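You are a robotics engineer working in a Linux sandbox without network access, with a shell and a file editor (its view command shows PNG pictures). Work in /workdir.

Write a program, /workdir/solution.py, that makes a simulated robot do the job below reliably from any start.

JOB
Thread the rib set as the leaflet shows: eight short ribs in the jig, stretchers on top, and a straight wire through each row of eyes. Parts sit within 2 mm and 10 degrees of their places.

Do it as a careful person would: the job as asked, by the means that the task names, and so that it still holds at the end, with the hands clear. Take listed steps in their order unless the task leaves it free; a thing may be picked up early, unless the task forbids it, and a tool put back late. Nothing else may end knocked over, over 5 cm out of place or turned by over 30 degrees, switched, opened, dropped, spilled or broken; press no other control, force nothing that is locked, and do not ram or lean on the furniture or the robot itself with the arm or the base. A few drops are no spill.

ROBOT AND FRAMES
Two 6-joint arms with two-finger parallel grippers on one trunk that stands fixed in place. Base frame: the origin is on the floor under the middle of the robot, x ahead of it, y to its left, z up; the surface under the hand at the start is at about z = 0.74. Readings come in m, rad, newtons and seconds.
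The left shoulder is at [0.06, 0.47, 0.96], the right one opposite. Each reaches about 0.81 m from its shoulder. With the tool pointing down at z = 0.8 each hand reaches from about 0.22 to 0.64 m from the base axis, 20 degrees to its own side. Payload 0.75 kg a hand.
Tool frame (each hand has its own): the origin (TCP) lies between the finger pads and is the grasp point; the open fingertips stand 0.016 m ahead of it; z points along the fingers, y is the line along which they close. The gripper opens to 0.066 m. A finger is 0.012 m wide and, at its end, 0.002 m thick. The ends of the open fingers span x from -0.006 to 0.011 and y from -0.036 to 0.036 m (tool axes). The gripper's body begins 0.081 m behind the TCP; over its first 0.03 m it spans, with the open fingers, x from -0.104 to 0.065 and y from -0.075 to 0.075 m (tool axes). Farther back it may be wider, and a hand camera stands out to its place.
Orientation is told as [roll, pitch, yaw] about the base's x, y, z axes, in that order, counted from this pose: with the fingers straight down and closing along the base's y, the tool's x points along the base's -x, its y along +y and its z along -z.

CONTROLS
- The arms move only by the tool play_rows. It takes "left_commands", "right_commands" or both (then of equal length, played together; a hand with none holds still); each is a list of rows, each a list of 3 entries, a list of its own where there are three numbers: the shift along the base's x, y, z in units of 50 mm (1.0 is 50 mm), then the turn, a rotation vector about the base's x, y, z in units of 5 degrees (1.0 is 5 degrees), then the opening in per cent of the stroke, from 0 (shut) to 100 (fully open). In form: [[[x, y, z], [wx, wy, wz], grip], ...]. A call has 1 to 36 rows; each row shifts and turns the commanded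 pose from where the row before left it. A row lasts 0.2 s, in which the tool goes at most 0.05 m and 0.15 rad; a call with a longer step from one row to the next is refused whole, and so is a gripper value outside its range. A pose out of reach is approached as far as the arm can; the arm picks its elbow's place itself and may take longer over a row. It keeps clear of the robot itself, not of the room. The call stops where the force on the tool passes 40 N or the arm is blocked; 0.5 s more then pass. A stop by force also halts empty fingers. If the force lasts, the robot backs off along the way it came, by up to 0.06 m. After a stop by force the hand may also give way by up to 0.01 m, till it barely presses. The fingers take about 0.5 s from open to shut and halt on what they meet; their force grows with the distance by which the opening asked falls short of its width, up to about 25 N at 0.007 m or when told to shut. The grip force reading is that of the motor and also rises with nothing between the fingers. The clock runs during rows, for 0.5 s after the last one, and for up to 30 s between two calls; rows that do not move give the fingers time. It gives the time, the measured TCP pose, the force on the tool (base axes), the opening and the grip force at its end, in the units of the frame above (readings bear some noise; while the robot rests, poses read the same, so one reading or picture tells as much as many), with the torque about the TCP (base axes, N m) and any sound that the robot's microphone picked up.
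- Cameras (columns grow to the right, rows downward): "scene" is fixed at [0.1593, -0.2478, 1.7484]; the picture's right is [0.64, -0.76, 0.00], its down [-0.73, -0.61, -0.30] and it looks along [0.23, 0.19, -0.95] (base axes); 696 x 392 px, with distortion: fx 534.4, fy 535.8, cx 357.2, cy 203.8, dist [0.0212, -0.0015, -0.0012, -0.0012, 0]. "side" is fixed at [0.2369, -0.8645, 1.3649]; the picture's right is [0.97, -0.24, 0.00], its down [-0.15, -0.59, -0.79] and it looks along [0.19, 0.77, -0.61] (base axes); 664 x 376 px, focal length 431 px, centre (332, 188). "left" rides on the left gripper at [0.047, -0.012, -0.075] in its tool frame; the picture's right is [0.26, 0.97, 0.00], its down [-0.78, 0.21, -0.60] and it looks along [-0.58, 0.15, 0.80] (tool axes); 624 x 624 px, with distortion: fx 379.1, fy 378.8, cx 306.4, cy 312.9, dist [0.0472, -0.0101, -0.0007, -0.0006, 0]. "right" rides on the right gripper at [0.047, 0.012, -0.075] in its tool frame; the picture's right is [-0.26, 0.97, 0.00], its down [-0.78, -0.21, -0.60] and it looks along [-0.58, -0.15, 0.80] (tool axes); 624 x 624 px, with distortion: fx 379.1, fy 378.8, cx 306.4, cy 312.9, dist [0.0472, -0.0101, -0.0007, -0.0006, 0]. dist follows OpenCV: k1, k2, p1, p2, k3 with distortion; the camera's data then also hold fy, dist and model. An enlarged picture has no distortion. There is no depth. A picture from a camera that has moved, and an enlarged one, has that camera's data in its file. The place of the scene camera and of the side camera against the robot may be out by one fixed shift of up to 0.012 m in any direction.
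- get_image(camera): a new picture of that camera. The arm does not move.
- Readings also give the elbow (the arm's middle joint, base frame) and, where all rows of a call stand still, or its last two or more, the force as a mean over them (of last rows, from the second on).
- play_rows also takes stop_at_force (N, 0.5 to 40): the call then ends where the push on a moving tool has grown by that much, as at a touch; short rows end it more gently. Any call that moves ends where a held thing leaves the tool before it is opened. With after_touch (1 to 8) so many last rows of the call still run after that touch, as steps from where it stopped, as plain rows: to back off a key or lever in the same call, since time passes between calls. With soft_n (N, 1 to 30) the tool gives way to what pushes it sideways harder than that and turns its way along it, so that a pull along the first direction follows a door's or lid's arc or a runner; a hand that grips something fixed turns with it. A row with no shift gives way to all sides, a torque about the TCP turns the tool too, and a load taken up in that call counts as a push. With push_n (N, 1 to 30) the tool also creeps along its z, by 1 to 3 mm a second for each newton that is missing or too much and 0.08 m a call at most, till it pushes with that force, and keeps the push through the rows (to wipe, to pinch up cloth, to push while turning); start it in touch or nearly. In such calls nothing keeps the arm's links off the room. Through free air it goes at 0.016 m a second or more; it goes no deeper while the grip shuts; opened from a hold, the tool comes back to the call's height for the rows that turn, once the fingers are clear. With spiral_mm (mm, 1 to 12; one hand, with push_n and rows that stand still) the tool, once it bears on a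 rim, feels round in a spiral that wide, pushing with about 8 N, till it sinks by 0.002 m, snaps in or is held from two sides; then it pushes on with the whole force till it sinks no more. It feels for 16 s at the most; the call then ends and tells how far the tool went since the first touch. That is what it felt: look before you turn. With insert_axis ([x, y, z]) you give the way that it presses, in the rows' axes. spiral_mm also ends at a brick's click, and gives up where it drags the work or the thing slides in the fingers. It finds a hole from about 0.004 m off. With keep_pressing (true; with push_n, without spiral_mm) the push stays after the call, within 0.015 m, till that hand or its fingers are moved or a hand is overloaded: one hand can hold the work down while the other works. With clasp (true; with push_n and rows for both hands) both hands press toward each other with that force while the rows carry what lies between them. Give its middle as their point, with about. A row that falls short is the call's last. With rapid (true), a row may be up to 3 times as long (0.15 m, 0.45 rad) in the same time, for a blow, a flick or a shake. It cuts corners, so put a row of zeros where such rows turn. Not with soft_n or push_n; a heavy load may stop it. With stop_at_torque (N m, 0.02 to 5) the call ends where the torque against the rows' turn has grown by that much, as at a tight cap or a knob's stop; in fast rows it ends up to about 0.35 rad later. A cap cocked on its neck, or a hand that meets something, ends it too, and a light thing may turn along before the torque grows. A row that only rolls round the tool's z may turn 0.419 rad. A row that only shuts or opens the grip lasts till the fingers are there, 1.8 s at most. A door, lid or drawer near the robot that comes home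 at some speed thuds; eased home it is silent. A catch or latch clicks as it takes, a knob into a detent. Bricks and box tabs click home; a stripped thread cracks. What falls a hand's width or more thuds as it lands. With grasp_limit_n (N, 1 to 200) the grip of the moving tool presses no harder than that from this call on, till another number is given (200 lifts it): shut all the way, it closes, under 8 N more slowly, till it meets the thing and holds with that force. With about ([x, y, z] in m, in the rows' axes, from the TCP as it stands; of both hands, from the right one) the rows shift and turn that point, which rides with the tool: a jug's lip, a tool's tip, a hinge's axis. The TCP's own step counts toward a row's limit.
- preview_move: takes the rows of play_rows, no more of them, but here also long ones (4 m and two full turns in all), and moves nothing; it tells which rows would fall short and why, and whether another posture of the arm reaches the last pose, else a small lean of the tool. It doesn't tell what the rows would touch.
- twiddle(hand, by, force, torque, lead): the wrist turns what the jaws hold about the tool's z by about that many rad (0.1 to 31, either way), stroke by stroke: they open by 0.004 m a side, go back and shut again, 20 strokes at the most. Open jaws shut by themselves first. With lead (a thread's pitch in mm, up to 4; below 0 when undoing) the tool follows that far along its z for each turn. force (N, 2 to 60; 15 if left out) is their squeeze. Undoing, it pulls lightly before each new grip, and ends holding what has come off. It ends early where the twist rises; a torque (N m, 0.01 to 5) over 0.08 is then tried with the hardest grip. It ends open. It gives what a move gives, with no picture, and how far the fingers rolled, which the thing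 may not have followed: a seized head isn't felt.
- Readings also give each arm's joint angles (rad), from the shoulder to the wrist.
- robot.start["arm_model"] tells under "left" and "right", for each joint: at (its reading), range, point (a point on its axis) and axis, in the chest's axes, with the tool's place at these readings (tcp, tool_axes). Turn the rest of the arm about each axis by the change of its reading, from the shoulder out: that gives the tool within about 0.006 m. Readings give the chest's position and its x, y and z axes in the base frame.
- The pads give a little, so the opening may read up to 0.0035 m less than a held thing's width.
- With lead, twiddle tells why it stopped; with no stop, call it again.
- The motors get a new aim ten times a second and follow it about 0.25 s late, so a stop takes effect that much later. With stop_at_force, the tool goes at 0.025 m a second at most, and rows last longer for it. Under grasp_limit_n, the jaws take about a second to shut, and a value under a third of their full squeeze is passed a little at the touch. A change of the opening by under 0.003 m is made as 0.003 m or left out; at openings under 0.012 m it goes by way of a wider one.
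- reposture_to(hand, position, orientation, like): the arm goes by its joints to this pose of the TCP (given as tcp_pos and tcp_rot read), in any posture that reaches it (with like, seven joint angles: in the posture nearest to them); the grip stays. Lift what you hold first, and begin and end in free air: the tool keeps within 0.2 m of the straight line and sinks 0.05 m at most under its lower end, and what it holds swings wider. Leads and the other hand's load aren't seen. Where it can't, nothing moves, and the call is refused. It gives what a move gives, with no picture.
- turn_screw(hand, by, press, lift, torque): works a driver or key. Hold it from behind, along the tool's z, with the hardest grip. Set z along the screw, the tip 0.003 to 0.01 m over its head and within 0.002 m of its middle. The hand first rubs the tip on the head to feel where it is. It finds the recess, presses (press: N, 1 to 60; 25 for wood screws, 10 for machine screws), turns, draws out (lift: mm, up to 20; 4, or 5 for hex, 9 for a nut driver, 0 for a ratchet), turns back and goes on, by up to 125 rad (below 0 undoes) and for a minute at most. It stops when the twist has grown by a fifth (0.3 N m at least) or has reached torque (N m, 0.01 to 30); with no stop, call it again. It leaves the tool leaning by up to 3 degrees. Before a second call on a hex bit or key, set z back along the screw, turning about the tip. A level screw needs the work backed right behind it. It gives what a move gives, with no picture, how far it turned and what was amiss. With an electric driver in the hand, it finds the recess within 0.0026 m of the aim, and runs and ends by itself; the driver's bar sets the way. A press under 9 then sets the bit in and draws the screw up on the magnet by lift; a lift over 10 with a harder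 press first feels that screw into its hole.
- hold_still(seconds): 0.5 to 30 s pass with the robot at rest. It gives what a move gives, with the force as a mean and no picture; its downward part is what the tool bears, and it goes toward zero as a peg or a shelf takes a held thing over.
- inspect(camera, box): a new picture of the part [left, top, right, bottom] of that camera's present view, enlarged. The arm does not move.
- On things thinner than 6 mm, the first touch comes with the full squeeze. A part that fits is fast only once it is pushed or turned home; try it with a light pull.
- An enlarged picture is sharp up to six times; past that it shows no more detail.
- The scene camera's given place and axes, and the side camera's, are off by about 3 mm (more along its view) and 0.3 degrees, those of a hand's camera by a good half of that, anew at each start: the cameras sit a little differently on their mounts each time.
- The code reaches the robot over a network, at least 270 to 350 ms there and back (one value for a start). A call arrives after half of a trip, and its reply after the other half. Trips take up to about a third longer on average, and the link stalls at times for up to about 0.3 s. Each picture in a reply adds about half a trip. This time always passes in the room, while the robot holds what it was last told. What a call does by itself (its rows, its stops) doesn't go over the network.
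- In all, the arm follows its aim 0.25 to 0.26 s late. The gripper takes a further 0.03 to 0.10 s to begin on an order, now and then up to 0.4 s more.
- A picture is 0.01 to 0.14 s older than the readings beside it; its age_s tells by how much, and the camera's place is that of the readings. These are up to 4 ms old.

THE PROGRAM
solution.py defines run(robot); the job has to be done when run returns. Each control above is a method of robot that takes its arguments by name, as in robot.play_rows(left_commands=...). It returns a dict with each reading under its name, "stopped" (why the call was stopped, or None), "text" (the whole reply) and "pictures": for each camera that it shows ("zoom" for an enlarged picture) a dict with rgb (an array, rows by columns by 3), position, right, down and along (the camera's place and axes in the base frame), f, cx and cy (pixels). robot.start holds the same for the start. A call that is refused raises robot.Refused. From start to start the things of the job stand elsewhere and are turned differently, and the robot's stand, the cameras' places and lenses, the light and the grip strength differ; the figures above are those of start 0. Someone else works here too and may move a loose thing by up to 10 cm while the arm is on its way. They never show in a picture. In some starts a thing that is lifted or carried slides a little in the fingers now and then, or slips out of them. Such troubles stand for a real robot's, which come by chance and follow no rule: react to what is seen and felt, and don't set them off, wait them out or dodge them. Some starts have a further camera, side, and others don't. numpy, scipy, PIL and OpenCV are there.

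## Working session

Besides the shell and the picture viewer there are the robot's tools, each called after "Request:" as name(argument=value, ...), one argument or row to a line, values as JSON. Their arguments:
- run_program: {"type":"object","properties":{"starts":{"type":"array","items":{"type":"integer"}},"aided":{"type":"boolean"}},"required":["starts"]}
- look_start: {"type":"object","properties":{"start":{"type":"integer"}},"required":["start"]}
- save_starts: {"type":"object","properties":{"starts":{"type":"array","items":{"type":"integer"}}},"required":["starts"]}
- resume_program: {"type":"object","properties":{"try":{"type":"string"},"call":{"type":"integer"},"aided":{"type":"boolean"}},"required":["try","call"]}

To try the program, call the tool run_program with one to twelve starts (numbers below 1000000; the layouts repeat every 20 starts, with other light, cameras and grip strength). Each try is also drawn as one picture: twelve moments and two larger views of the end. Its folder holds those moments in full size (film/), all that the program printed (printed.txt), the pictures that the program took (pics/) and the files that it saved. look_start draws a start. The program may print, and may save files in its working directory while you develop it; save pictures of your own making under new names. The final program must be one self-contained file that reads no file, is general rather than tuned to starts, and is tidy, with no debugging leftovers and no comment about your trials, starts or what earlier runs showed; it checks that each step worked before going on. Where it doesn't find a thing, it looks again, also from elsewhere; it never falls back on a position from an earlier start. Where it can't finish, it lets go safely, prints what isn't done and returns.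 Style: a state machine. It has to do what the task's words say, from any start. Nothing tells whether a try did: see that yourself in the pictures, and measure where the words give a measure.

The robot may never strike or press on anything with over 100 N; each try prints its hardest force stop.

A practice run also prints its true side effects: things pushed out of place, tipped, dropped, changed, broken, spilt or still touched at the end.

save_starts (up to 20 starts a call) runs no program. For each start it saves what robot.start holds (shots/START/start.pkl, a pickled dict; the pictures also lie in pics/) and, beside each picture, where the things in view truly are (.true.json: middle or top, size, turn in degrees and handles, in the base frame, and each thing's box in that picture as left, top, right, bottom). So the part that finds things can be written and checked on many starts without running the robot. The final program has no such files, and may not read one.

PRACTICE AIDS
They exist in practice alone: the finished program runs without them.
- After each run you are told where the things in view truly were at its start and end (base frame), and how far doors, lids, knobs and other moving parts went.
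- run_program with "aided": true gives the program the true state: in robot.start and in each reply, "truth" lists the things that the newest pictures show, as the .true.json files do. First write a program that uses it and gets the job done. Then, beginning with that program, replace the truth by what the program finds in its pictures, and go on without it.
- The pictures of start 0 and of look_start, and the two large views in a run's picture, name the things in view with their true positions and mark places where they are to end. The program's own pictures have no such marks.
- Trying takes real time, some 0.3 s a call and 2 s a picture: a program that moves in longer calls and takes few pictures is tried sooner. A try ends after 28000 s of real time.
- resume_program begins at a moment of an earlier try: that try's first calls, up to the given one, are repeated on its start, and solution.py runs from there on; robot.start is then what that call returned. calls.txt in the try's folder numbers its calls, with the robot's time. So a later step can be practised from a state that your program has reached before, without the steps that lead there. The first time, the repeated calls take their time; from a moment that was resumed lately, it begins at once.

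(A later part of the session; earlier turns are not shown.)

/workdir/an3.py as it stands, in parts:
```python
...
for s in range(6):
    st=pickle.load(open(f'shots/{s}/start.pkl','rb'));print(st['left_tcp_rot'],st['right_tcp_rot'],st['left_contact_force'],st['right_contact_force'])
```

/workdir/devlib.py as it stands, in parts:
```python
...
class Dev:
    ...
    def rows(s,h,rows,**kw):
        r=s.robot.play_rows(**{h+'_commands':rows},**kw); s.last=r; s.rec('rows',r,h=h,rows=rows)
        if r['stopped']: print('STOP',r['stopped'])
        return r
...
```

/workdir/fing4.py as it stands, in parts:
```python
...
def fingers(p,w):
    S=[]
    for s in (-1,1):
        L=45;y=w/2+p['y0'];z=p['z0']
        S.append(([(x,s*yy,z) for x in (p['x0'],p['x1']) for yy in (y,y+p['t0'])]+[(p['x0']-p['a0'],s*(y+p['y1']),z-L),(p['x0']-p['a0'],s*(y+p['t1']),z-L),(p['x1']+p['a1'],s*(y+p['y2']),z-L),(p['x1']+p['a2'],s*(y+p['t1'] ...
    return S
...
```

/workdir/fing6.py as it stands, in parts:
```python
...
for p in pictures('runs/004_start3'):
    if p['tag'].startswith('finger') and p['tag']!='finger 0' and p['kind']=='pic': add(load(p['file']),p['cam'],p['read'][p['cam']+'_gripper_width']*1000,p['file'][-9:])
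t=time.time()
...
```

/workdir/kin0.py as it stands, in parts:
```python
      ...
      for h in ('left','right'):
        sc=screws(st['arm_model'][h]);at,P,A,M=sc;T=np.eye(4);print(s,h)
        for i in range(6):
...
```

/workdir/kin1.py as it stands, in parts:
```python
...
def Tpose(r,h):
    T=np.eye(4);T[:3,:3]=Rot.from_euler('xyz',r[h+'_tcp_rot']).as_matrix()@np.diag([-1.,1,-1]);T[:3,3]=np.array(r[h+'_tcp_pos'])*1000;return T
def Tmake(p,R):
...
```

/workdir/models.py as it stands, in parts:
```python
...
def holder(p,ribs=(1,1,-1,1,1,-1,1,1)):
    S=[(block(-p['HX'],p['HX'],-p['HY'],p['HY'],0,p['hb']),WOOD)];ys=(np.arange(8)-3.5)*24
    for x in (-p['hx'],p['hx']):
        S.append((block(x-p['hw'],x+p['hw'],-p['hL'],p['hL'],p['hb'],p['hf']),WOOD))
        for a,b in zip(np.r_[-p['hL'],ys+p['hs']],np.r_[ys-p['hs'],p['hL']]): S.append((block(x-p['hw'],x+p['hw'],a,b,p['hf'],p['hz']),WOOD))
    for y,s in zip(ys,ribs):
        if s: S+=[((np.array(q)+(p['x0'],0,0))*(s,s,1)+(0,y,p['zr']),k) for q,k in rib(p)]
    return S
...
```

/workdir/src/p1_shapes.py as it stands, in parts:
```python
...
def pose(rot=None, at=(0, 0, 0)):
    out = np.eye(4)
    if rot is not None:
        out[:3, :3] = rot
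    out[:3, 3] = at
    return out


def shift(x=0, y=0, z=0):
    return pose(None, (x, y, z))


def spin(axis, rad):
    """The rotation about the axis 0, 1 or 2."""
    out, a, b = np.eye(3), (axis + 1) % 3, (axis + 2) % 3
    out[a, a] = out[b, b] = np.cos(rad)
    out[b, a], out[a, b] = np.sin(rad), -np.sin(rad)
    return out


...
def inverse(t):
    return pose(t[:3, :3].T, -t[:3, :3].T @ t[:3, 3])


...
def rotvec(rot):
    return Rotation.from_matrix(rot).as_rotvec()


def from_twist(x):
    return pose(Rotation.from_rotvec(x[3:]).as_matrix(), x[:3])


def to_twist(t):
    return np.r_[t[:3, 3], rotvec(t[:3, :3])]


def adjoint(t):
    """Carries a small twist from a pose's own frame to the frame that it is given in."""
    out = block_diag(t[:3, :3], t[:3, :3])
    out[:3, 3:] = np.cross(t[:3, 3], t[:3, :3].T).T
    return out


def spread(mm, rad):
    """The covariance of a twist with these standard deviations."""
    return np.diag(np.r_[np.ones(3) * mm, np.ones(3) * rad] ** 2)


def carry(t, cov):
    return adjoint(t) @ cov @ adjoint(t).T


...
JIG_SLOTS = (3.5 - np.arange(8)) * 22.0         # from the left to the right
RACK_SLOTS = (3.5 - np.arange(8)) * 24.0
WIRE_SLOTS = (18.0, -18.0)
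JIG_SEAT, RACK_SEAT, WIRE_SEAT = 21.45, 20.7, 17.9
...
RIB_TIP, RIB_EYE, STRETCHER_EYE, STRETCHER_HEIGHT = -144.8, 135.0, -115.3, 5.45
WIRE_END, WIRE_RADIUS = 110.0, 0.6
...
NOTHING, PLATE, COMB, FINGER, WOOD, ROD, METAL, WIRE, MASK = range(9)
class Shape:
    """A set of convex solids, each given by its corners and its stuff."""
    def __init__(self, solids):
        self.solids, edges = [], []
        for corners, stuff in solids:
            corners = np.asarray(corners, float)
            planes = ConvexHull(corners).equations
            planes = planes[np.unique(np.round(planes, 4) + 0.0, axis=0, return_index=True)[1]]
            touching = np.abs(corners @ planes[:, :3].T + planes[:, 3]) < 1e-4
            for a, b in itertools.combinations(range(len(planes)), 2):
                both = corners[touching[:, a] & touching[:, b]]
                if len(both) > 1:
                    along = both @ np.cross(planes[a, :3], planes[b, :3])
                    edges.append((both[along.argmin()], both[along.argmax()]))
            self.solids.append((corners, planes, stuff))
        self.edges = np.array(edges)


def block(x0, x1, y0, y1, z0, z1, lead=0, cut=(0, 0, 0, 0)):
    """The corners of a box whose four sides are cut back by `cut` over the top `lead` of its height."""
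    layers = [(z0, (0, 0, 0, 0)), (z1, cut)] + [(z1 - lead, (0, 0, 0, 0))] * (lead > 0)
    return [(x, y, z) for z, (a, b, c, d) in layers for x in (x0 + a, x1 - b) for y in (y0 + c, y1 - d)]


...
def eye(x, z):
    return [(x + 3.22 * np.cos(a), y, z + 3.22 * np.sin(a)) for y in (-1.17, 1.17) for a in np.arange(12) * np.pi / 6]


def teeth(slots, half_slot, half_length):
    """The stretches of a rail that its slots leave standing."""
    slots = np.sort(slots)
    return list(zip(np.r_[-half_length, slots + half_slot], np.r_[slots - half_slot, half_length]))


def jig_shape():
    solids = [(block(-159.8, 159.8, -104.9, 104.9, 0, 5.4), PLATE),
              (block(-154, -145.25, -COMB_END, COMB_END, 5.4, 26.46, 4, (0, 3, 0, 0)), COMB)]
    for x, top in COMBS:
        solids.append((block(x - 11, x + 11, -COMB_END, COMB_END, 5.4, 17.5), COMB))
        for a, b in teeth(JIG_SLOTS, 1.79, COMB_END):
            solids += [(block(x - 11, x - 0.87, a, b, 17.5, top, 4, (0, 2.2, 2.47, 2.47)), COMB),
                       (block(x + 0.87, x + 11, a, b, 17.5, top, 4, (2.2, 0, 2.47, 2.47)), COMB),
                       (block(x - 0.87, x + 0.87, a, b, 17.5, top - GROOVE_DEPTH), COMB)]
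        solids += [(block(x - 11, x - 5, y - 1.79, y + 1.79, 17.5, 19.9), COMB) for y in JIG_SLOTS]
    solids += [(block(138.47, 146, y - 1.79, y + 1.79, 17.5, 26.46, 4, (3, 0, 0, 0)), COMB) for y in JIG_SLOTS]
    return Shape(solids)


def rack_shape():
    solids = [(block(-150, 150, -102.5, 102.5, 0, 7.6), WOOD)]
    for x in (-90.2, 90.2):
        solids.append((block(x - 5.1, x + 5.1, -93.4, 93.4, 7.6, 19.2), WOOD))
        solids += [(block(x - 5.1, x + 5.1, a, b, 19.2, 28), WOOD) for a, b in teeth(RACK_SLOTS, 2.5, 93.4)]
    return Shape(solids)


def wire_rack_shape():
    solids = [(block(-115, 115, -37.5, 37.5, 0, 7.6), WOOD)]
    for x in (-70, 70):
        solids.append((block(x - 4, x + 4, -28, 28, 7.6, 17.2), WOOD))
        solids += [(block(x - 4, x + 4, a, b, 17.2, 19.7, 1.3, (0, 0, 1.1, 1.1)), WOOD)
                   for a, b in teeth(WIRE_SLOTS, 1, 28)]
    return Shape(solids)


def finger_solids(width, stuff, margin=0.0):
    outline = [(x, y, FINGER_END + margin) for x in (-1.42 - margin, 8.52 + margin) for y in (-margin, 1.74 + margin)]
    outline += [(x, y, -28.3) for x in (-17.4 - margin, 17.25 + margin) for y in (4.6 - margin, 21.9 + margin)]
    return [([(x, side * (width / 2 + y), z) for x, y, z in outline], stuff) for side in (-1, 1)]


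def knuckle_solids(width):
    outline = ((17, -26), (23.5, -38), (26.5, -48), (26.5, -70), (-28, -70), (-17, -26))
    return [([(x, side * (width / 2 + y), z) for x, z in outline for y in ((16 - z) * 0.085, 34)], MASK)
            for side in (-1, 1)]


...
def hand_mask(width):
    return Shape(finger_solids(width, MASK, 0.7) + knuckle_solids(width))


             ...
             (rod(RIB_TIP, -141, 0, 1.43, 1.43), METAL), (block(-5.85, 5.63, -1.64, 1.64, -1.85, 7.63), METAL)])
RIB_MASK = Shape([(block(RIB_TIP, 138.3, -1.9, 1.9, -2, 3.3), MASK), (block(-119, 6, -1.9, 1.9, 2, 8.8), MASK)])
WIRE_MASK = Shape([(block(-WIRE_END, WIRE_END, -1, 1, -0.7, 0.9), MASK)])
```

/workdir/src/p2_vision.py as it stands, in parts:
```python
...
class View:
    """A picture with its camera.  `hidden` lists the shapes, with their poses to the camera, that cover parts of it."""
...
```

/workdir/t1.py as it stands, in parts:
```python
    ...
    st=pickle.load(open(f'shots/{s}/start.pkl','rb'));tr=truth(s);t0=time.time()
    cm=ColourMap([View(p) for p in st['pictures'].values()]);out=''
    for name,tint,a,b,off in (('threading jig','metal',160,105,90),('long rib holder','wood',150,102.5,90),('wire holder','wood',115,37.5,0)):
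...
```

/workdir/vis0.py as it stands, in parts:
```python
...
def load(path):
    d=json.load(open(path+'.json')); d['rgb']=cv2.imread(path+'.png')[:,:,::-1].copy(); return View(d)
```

View /workdir/tmp/m1.png

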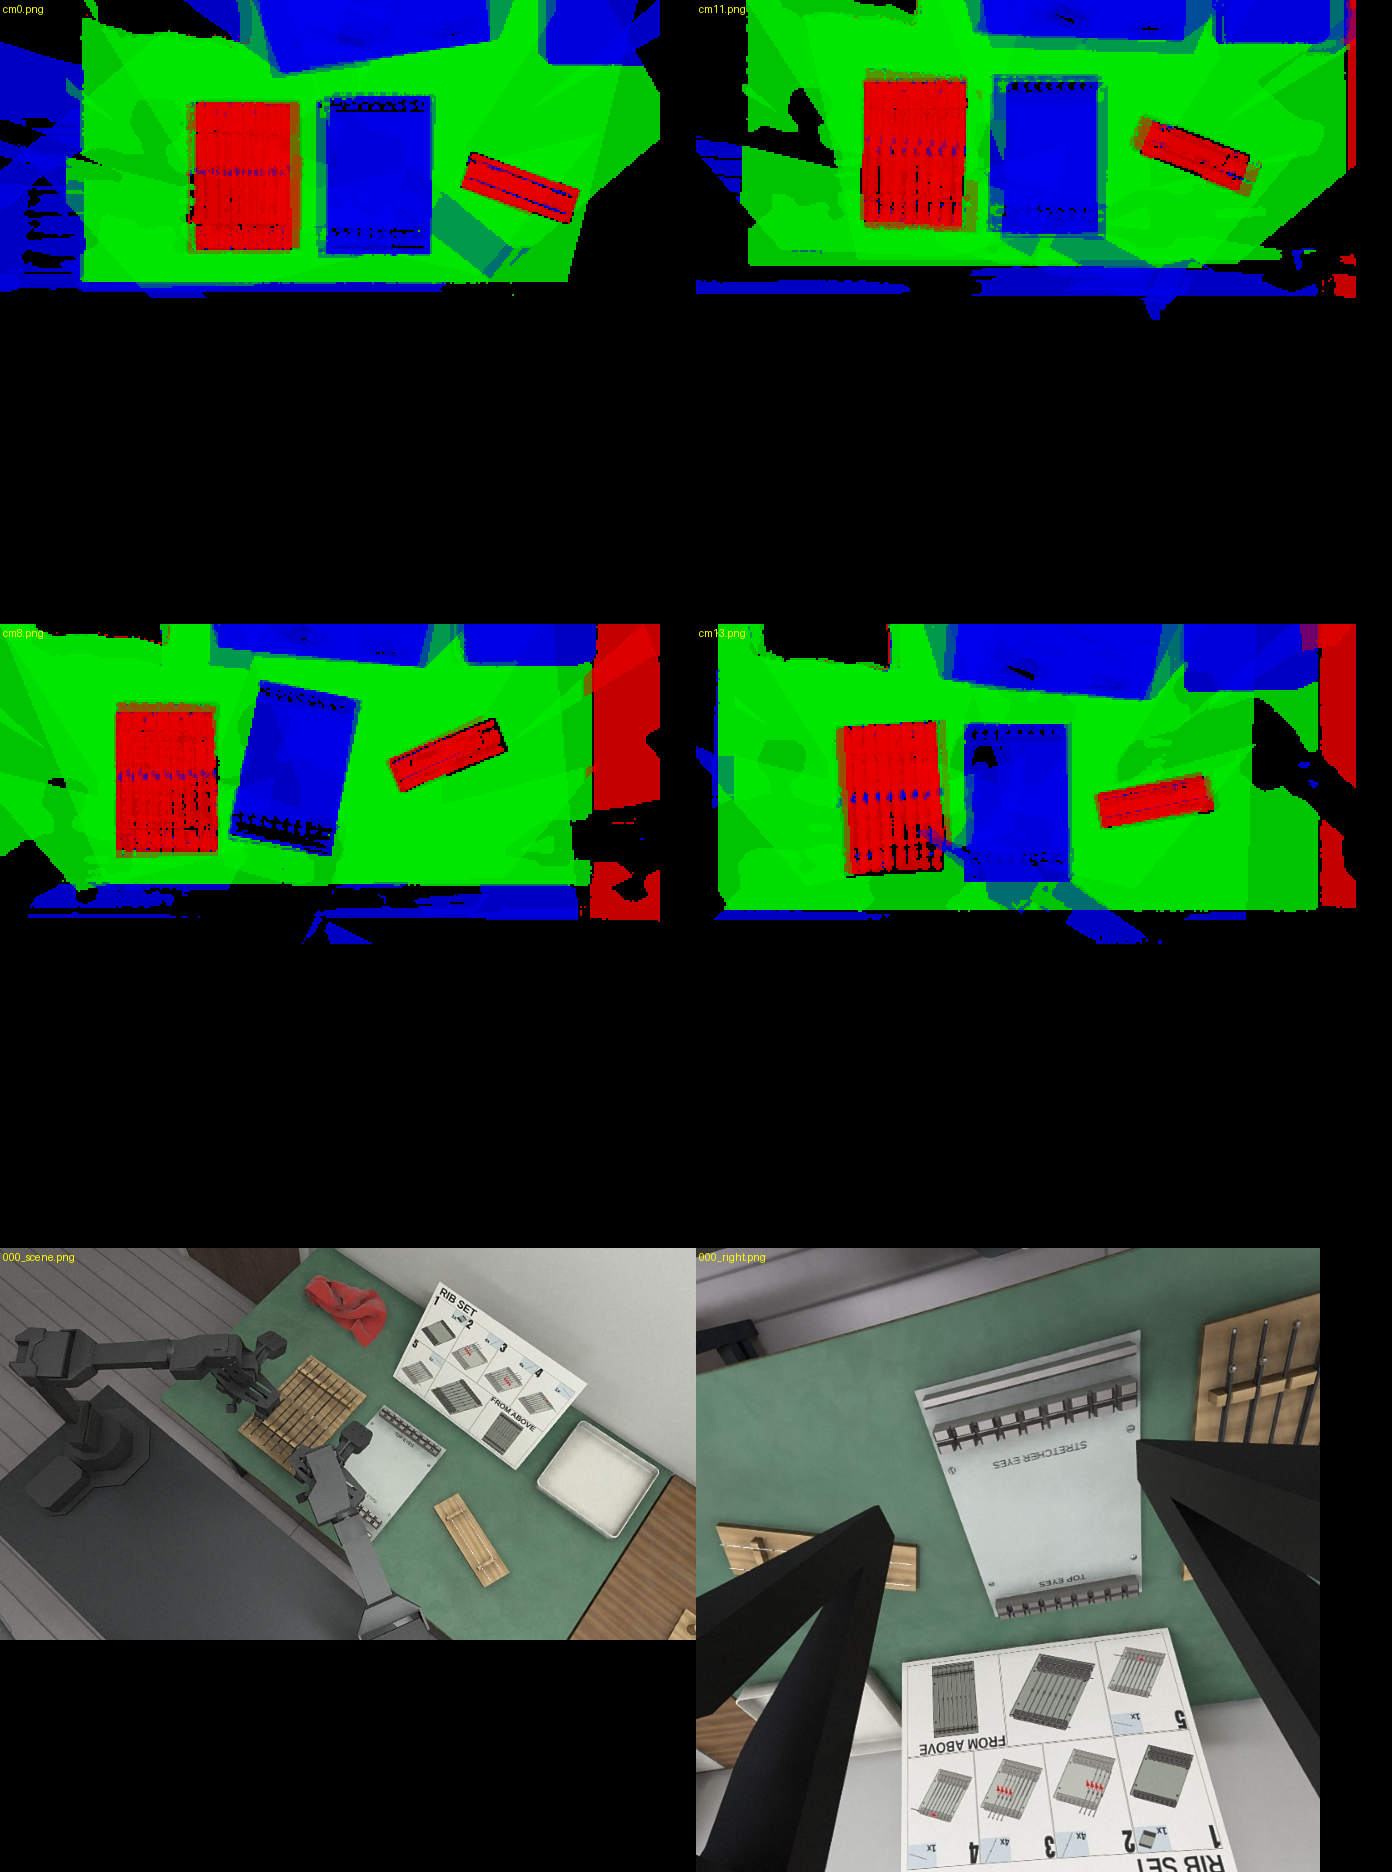

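```bash
cd /workdir/src && python3 - <<'EOF'
import re
s=open('p1_shapes.py').read()
s=s.replace('''                if len(both) > 1:
                    along''','''                if len(both) > 1 and stuff != MASK:
                    along''')
s=s.replace('''def jig_shape():
''','''def rib_mask(y, z, way=1):
    """Covers a rib in a slot, so that its holder is fitted alike with and without it."""
    parts = block(RIB_TIP, 138.3, -1.9, 1.9, -2, 3.3), block(-119, 6, -1.9, 1.9, 2, 8.8)
    return [(np.array(part) * (way, 1, 1) + (0, y, z), MASK) for part in parts]


def jig_shape():
''')
s=s.replace('''26.46, 4, (3, 0, 0, 0)), COMB) for y in JIG_SLOTS]
    return Shape(solids)''','''26.46, 4, (3, 0, 0, 0)), COMB) for y in JIG_SLOTS]
    return Shape(solids + [part for y in JIG_SLOTS for part in rib_mask(y, JIG_SEAT)])''')
s=s.replace('''teeth(RACK_SLOTS, 2.5, 93.4)]
    return Shape(solids)''','''teeth(RACK_SLOTS, 2.5, 93.4)]
    return Shape(solids + [part for y in RACK_SLOTS for way in (1, -1) for part in rib_mask(y, RACK_SEAT, way)])''')
s=s.replace('''teeth(WIRE_SLOTS, 1, 28)]
    return Shape(solids)''','''teeth(WIRE_SLOTS, 1, 28)]
    return Shape(solids + [(block(-WIRE_END, WIRE_END, y - 1, y + 1, 17.2, 18.8), MASK) for y in WIRE_SLOTS])''')
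s=s.replace('''RIB_MASK = Shape([(block(RIB_TIP, 138.3, -1.9, 1.9, -2, 3.3), MASK), (block(-119, 6, -1.9, 1.9, 2, 8.8), MASK)])''','RIB_MASK = Shape(rib_mask(0, 0))')
open('p1_shapes.py','w').write(s)
EOF
cat > p3_arm.py <<'EOF'


# ----------------------------------------------------------------------------------------------------------- arms

DOWN = pose(np.diag([-1.0, 1, -1]))         # the tool at roll, pitch and yaw zero
UPPER_ARM, FOREARM, HAND = np.array([59.55, 0, 300]), 300.0, 199.75
JOINT_LOW, JOINT_HIGH = np.array([-2.9, -1.7, 0.5, -2.9, 0.2, -3.0]), np.array([2.9, 1.19, 2.9, 2.9, 2.1, 3.0])
STROKE = 66.0


class Trouble(Exception):
    """A step did not go as planned."""


class Slipped(Trouble):
    """A held part has left the fingers."""


class Servo:
    """A Kalman filter for how far the joints rest from their aims: sag, a local bias, friction and an unknown start."""

    SAG, BIAS, START, FRICTION = slice(0, 5), slice(5, 11), slice(11, 17), slice(17, 23)
    BIAS_SPREAD = np.array([0.8, 2.0, 1.5, 1.2, 1.5, 1.0]) / 1000
    NOISE = np.array([0.6, 1.0, 0.9, 1.0, 1.2, 1.5]) / 1000

    def __init__(self):
        self.state = np.r_[15, 7, 12, 5, 7, np.zeros(12), 4.2, 12, 7.5, 2.7, 2.2, 4.8] / 1000
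        self.cov = np.diag(np.r_[[0.005] * 5, self.BIAS_SPREAD, np.zeros(6), 0.3 * self.state[self.FRICTION]] ** 2)

    def terms(self, joints, ways, tool, jacobian):
        """The joints' distance from their aims per unit of the state, after they have moved in these ways."""
        terms = np.zeros((6, 23))
        reach = np.array([np.cos(joints[0]), np.sin(joints[0]), 0]) @ tool[:3, 2]
        terms[1, 0] = np.sin(joints[1] + 0.196)
        terms[1, 1] = terms[2, 2] = np.sin(joints[1] + joints[2])
        terms[2, 3], terms[3:5, 4] = reach, -jacobian[2, 3:5] / HAND
        terms[:, self.BIAS], terms[:, self.FRICTION] = np.eye(6), -np.diag(ways)
        terms[:, self.START] = np.linalg.solve(jacobian, block_diag(np.eye(3), tool[:3, :3]))
        return terms

    def restart(self, tool, jacobian, doubt):
        slack = block_diag(np.eye(3), tool[:3, :3].T) @ jacobian * self.state[self.FRICTION] * doubt
        self.state[self.START], self.cov[self.START], self.cov[:, self.START] = 0, 0, 0
        self.cov[self.START, self.START] = slack @ slack.T + spread(1.5 * doubt, 0.003 * doubt)

    def travel(self, distance):
        kept = np.exp(-distance / 0.8)
        self.state[self.BIAS] *= kept
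        self.cov[self.BIAS] *= kept
        self.cov[:, self.BIAS] *= kept
        self.cov[self.BIAS, self.BIAS] += np.diag(self.BIAS_SPREAD ** 2 * (1 - kept ** 2))

    def learn(self, terms, lag, moved):
        for row, value, noise in zip(terms[moved], lag[moved], self.NOISE[moved]):
            miss, gain = value - row @ self.state, self.cov @ row
            variance = max(row @ gain + noise ** 2, miss ** 2 / 9)
            self.state += gain * miss / variance
            self.cov -= np.outer(gain, gain) / variance


class Arm:
    """One arm with its camera.  Its poses are those of its own readings."""

    def __init__(self, robot, name):
        self.robot, self.name, self.side = robot, name, 1 if name == "left" else -1
        shoulder = robot.start["arm_model"][name]["joints"][1]["point"]
        self.shoulder = 1000 * (np.array(robot.start["chest position"]) + np.array(robot.start["chest axes"]).T @ shoulder)
        axes = [[0.256 * self.side, -0.776, -0.577], [0.967, 0.206 * self.side, 0.152 * self.side], [0, -0.597, 0.802]]
        self.mount = pose(Rotation.from_matrix(axes).as_matrix(), (47.2, -12.5 * self.side, -74.9))
        self.servo, self.load = Servo(), None
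        self.read(robot.start)
        self.opening = self.width
        self.rebase(1)

    def read(self, reply):
        rot = Rotation.from_euler("xyz", reply[self.name + "_tcp_rot"]).as_matrix()
        self.tool = pose(rot, 1000 * np.array(reply[self.name + "_tcp_pos"])) @ DOWN
        self.joints = self.solve(self.tool)
        self.width = 1000 * reply[self.name + "_gripper_width"]

    def chain(self, q):
        """The tool's pose and its Jacobian at these joint angles."""
        rot, at, axes, points = np.eye(3), self.shoulder, [], []
        for axis, angle, link in zip((2, 1, 1, 2, 1, 2), q, (0, UPPER_ARM, (0, 0, FOREARM), 0, 0, (0, 0, HAND))):
            axes.append(rot[:, axis])
            points.append(at)
            rot = rot @ spin(axis, angle)
            at = at + rot @ (np.zeros(3) + link)
        return pose(rot, at), np.r_[np.cross(axes, at - np.array(points)).T, np.array(axes).T]

    def solve(self, tool):
        """The joint angles for a pose, with the elbow up; out of reach, the elbow's angle falls below its limit."""
        wrist = tool[:3, 3] - HAND * tool[:3, 2] - self.shoulder
        upper, crank = np.linalg.norm(UPPER_ARM), np.arctan2(UPPER_ARM[0], UPPER_ARM[2])
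        cosine = (wrist @ wrist - upper ** 2 - FOREARM ** 2) / (2 * upper * FOREARM)
        bend = np.arccos(np.clip(cosine, -1, 1)) - max(cosine - 1, 0)
        waist = np.arctan2(wrist[1], wrist[0])
        lift = np.arctan2(np.hypot(*wrist[:2]), wrist[2]) - crank
        lift -= np.arctan2(FOREARM * np.sin(bend), upper + FOREARM * np.cos(bend))
        rest = (spin(2, waist) @ spin(1, lift + bend + crank)).T @ tool[:3, :3]
        return np.array([waist, lift, bend + crank, np.arctan2(rest[1, 2], rest[0, 2]),
                         np.arccos(np.clip(rest[2, 2], -1, 1)), np.arctan2(rest[2, 1], -rest[2, 0])])

    def room(self, *tools):
        """How far the joints stay from their limits at these poses, in rad."""
        return min(np.minimum(q - JOINT_LOW, (JOINT_HIGH - q) * (1, 3, 1, 1, 1, 1)).min() for q in map(self.solve, tools))

    def terms(self, joints, ways):
        return self.servo.terms(joints, ways, *self.chain(joints))

    def aim_for(self, joints, ways):
        return self.chain(joints - self.terms(joints, ways) @ self.servo.state)[0]

    def rebase(self, doubt):
        """Starts afresh from the reading, where the commanded pose is not known."""
        self.ways = np.zeros(6)
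        self.servo.restart(*self.chain(self.joints), doubt)
        self.aim = self.aim_for(self.joints, self.ways)

    def line(self, start, goal, pace):
        """Joint angles, row by row, along a straight line, turning whichever way round the wrist allows."""
        turned = goal[:3, :3] @ start[:3, :3].T
        yaw = np.arctan2(turned[1, 0] - turned[0, 1], turned[0, 0] + turned[1, 1])
        rest = rotvec(start[:3, :3].T @ spin(2, -yaw) @ goal[:3, :3])
        for sweep in (yaw, yaw - 2 * np.pi * np.sign(yaw)):
            steps = max(np.linalg.norm(goal[:3, 3] - start[:3, 3]) / pace, np.hypot(sweep, np.linalg.norm(rest)) / 0.11)
            ramp = min(3.0, np.sqrt(steps) + 1)
            speed = np.minimum(1, (np.arange(int(np.ceil(steps + ramp))) + 0.5) / ramp)
            parts = np.cumsum(speed * speed[::-1]) / (speed * speed[::-1]).sum()
            path = np.array([self.solve(pose(spin(2, sweep * s) @ start[:3, :3] @ Rotation.from_rotvec(rest * s).as_matrix(),
                                             start[:3, 3] + (goal[:3, 3] - start[:3, 3]) * s)) for s in np.r_[0, parts]])
            if np.abs(np.diff(path, axis=0)).max() < 1 and np.abs(path[:, [3, 5]]).max() < 3.04 and path[:, 2].min() > 0.35:
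                return path
        raise Trouble(f"the {self.name} arm has no straight way to its goal")

    def rows_along(self, goals, pace):
        """Command rows through the goals, each aim led ahead of its joint by what sag and friction will take."""
        rows, start = [], self.tool
        for goal in goals:
            path = self.line(start, goal, pace)
            steps = np.diff(path, axis=0)
            trend = steps * (np.abs(steps).sum() / np.maximum(np.abs(steps).sum(1, keepdims=True), 1e-9))
            for joints, self.ways in zip(path[1:], np.sign(trend) * (np.abs(trend) > Servo.NOISE * 0.6)):
                aim = self.aim_for(joints, self.ways)
                move, twist = aim[:3, 3] - self.aim[:3, 3], rotvec(aim[:3, :3] @ self.aim[:3, :3].T)
                count = int(max(np.linalg.norm(move) / 49, np.linalg.norm(twist) / 0.148)) + 1
                rows += [[(move / count / 50).tolist(), (np.degrees(twist) / count / 5).tolist(), self.percent()]] * count
                self.aim = aim
            start = goal
        return rows

    def percent(self):
        return float(np.clip(100 * self.opening / STROKE, 0, 100))

    def play(self, rows):
        for first in range(0, len(rows), 36):
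            reply = self.robot.play_rows(**{self.name + "_commands": rows[first:first + 36]})
            self.read(reply)
            if reply["stopped"] or "out of reach" in reply["text"]:
                self.rebase(2)
                if self.load is not None and self.width < self.load.least_width:
                    raise Slipped(f"the {self.load.name} has left the {self.name} hand")
                raise Trouble(f"the {self.name} arm was stopped: {reply['stopped'] or 'out of reach'}")

    def move(self, *goals, pace=36.0, free=True):
        """Goes through the goals at `pace` mm a row.  Only a move in free air teaches the servo model."""
        before = self.joints
        self.play(self.rows_along(goals, pace))
        self.servo.travel(np.linalg.norm(self.joints - before))
        if free:
            self.servo.learn(self.terms(self.joints, self.ways), self.joints - self.solve(self.aim), self.ways != 0)

    def miss(self, goal):
        error = to_twist(inverse(goal) @ self.tool)
        return np.linalg.norm(error[:3]), np.linalg.norm(error[3:])

    def settle(self, goal, mm=0.7, rad=0.005):
        for _ in range(5):
            if np.all(np.less(self.miss(goal), (mm, rad))):
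                break
            self.move(goal, pace=8)

    def grip(self, opening):
        self.opening = opening
        self.play([[[0, 0, 0], [0, 0, 0], self.percent()]])

    def view(self, picture=None):
        picture = picture or self.robot.get_image(camera=self.name)["pictures"][self.name]
        camera = inverse(self.mount)
        view = View(picture, self.tool @ self.mount, [(hand_mask(round(self.width * 2) / 2), camera)])
        view.arm, view.joints = self, self.joints
        return view

    def calibrate(self, view):
        """Finds where the camera really sits, from the open fingers in its picture."""
        view.hidden, camera = [], inverse(self.mount)
        fit = Fit(Shape(finger_solids(self.width, FINGER) + knuckle_solids(self.width)), [(view, camera)], np.eye(4),
                  carry(self.mount, spread((1.2, 1.2, 2.5), 0.003)))
        if fit.share > 0.7:
            self.mount = inverse(camera @ fit.pose)
        return fit.share > 0.7


# ------------------------------------------------------------------------------------------------------- the atlas

class Thing:
    """The jig or a holder.  `rest` is its rough pose, and `stay` counts the places at which it has been found."""

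    def __init__(self, name, shape, tint, half_size, height, drift):
        self.name, self.shape, self.tint, self.half_size, self.height = name, shape, tint, half_size, height
        self.drift = spread(np.array([1, 1, 0]) * drift, np.array([0, 0, 0.005]) * drift)
        self.rest, self.stay, self.sightings = None, 0, 0

    def put(self, rest):
        self.rest, self.stay, self.sightings = rest, self.stay + 1, 0


class Sighting:
    """A thing as an arm sees it in one posture, and how the arm's unknown errors would shift it."""

    FIXED = np.r_[[0.015] * 3, [0.025] * 3, [1.0] * 3, [0.005] * 3, [1.5] * 3, [0.004] * 3]
    SMOOTH = np.r_[0.001, 0.002, 0.002, 0.003, 0.003, 0.003, [0.3] * 3, [0.001] * 3]
    SCALE = np.array([0.7, 0.4, 0.4, 0.7, 0.6, 1.2])
    PLACE = spread((10, 10, 0.3), (0.001, 0.001, 0.03))

    def __init__(self, thing, arm, joints):
        tool, jacobian = arm.chain(joints)
        back = inverse(thing.rest)
        moving = np.c_[adjoint(back @ shift(*tool[:3, 3])) @ jacobian, adjoint(back @ tool)]
        self.fixed = np.c_[moving, adjoint(back @ shift(*arm.shoulder))] * self.FIXED
        self.smooth, self.posture = moving * self.SMOOTH, joints / self.SCALE
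        self.arm, self.thing, self.stay, self.number = arm, thing, thing.stay, thing.sightings

    def shared(self, other):
        cov = np.zeros((6, 6))
        if other.arm is self.arm:
            alike = np.exp(-0.5 * np.sum((self.posture - other.posture) ** 2))
            cov += self.fixed @ other.fixed.T + alike * self.smooth @ other.smooth.T
        if other.thing is self.thing and other.stay == self.stay:
            cov += self.PLACE + self.thing.drift * min(self.number, other.number)
        return cov


class Atlas:
    """A Gaussian process over all sightings: it tells where a thing stands by an arm's readings, in any posture."""

    def __init__(self):
        self.sightings, self.cov, self.values = [], np.zeros((0, 0)), np.zeros(0)

    def links(self, sighting):
        return np.hstack([np.zeros((6, 0))] + [sighting.shared(other) for other in self.sightings])

    def expect(self, thing, arm, joints):
        """The thing's pose by this arm's readings, and its covariance in the thing's own frame."""
        sighting = Sighting(thing, arm, joints)
        links, cov = self.links(sighting), sighting.shared(sighting)
        gain = cho_solve(self.factor, links.T).T if self.sightings else links
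        return thing.rest @ from_twist(gain @ self.values), cov - gain @ links.T

    def add(self, thing, arm, joints, place, cov):
        sighting = Sighting(thing, arm, joints)
        links = self.links(sighting)
        self.cov = np.block([[self.cov, links.T], [links, sighting.shared(sighting) + cov]])
        self.values = np.r_[self.values, to_twist(inverse(thing.rest) @ place)]
        self.factor = cho_factor(self.cov)
        self.sightings.append(sighting)
        thing.sightings += 1

    def goal(self, thing, arm, relative):
        """The reading at which the arm's tool truly has this pose in the thing's frame."""
        joints = arm.solve(thing.rest @ relative)
        for _ in range(2):
            goal = self.expect(thing, arm, joints)[0] @ relative
            joints = arm.solve(goal)
        return goal

    def hand(self, thing, arm):
        """The tool's true pose in the thing's frame."""
        return inverse(self.expect(thing, arm, arm.joints)[0]) @ arm.tool

    def sight(self, thing, view):
        """Fits the thing in a hand's view and learns from that.  Gives the thing's pose to the camera, or None."""
        place, cov = self.expect(thing, view.arm, view.joints)
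        frame, near_hand = inverse(view.place) @ place, inverse(place) @ view.arm.chain(view.joints)[0]
        fit = Fit(thing.shape, [(view, frame)], np.eye(4), 1.5 * cov + carry(near_hand, spread(0.4, 0.002)))
        if fit.count < 40 or fit.share < 0.55 or fit.weakest < 0.3:
            return None
        noise = np.linalg.inv(fit.info + np.linalg.inv(spread(50, 0.2))) + carry(near_hand, spread(0.12, 0.0008))
        self.add(thing, view.arm, view.joints, place @ fit.pose, noise)
        return frame @ fit.pose
EOF
cd /workdir; python3 -c "
import pickle;st=pickle.load(open('shots/0/start.pkl','rb'));print(st.keys());print(st['arm_model']['left']);print(st['chest position'],st['chest axes'])"
```

```text
dict_keys(['stopped', 'text', 'time', 'left_tcp_pos', 'left_tcp_rot', 'left_contact_force', 'left_wrist_torque', 'left_gripper_width', 'left_finger_force', 'left_joint angles', 'left_elbow', 'right_tcp_pos', 'right_tcp_rot', 'right_contact_force', 'right_wrist_torque', 'right_gripper_width', 'right_finger_force', 'right_joint angles', 'right_elbow', 'chest position', 'chest axes', 'pictures', 'arm_model'])
{'at': [1.0568, 0.29967, 0.0, 1.16291, 0.0007, 1.70309, 1.05243], 'range': [[-3.05433, 3.05433], [-1.81514, 1.22173], [0.0, 0.0], [0.03491, 3.10669], [-3.05433, 3.05433], [-1.8326, 2.19911], [-3.05433, 3.05433]], 'point': [[0.06, 0.47, -0.048], [0.06, 0.47, 0.0], [0.06, 0.47, 0.0], [0.1315, 0.3434, 0.2691], [0.2293, 0.1702, 0.2907], [0.2782, 0.0837, 0.3015], [0.2769, 0.0858, 0.1968]], 'axis': [[0.0, 0.0, -1.0], [0.8707, 0.4917, 0.0], [0.0, 0.0, 0.0], [0.8707, 0.4917, 0.0], [-0.4889, 0.8656, -0.1081], [0.8708, 0.4917, -0.0007], [0.0124, -0.0205, 0.9997]], 'slides': [False, False, False, False, False, False, False], 'tcp': [0.2758, 0.0878, 0.1018], 'tool_axes': [[-0.9999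, 0.0034, 0.0116], [0.0036, 0.9998, 0.0205], [-0.0116, 0.0205, -0.9997]]}
[-0.0001, 0.0, 0.96] [[1.0, 0.0, 0.0], [0.0, 1.0, 0.0], [0.0, 0.0, 1.0]]
```

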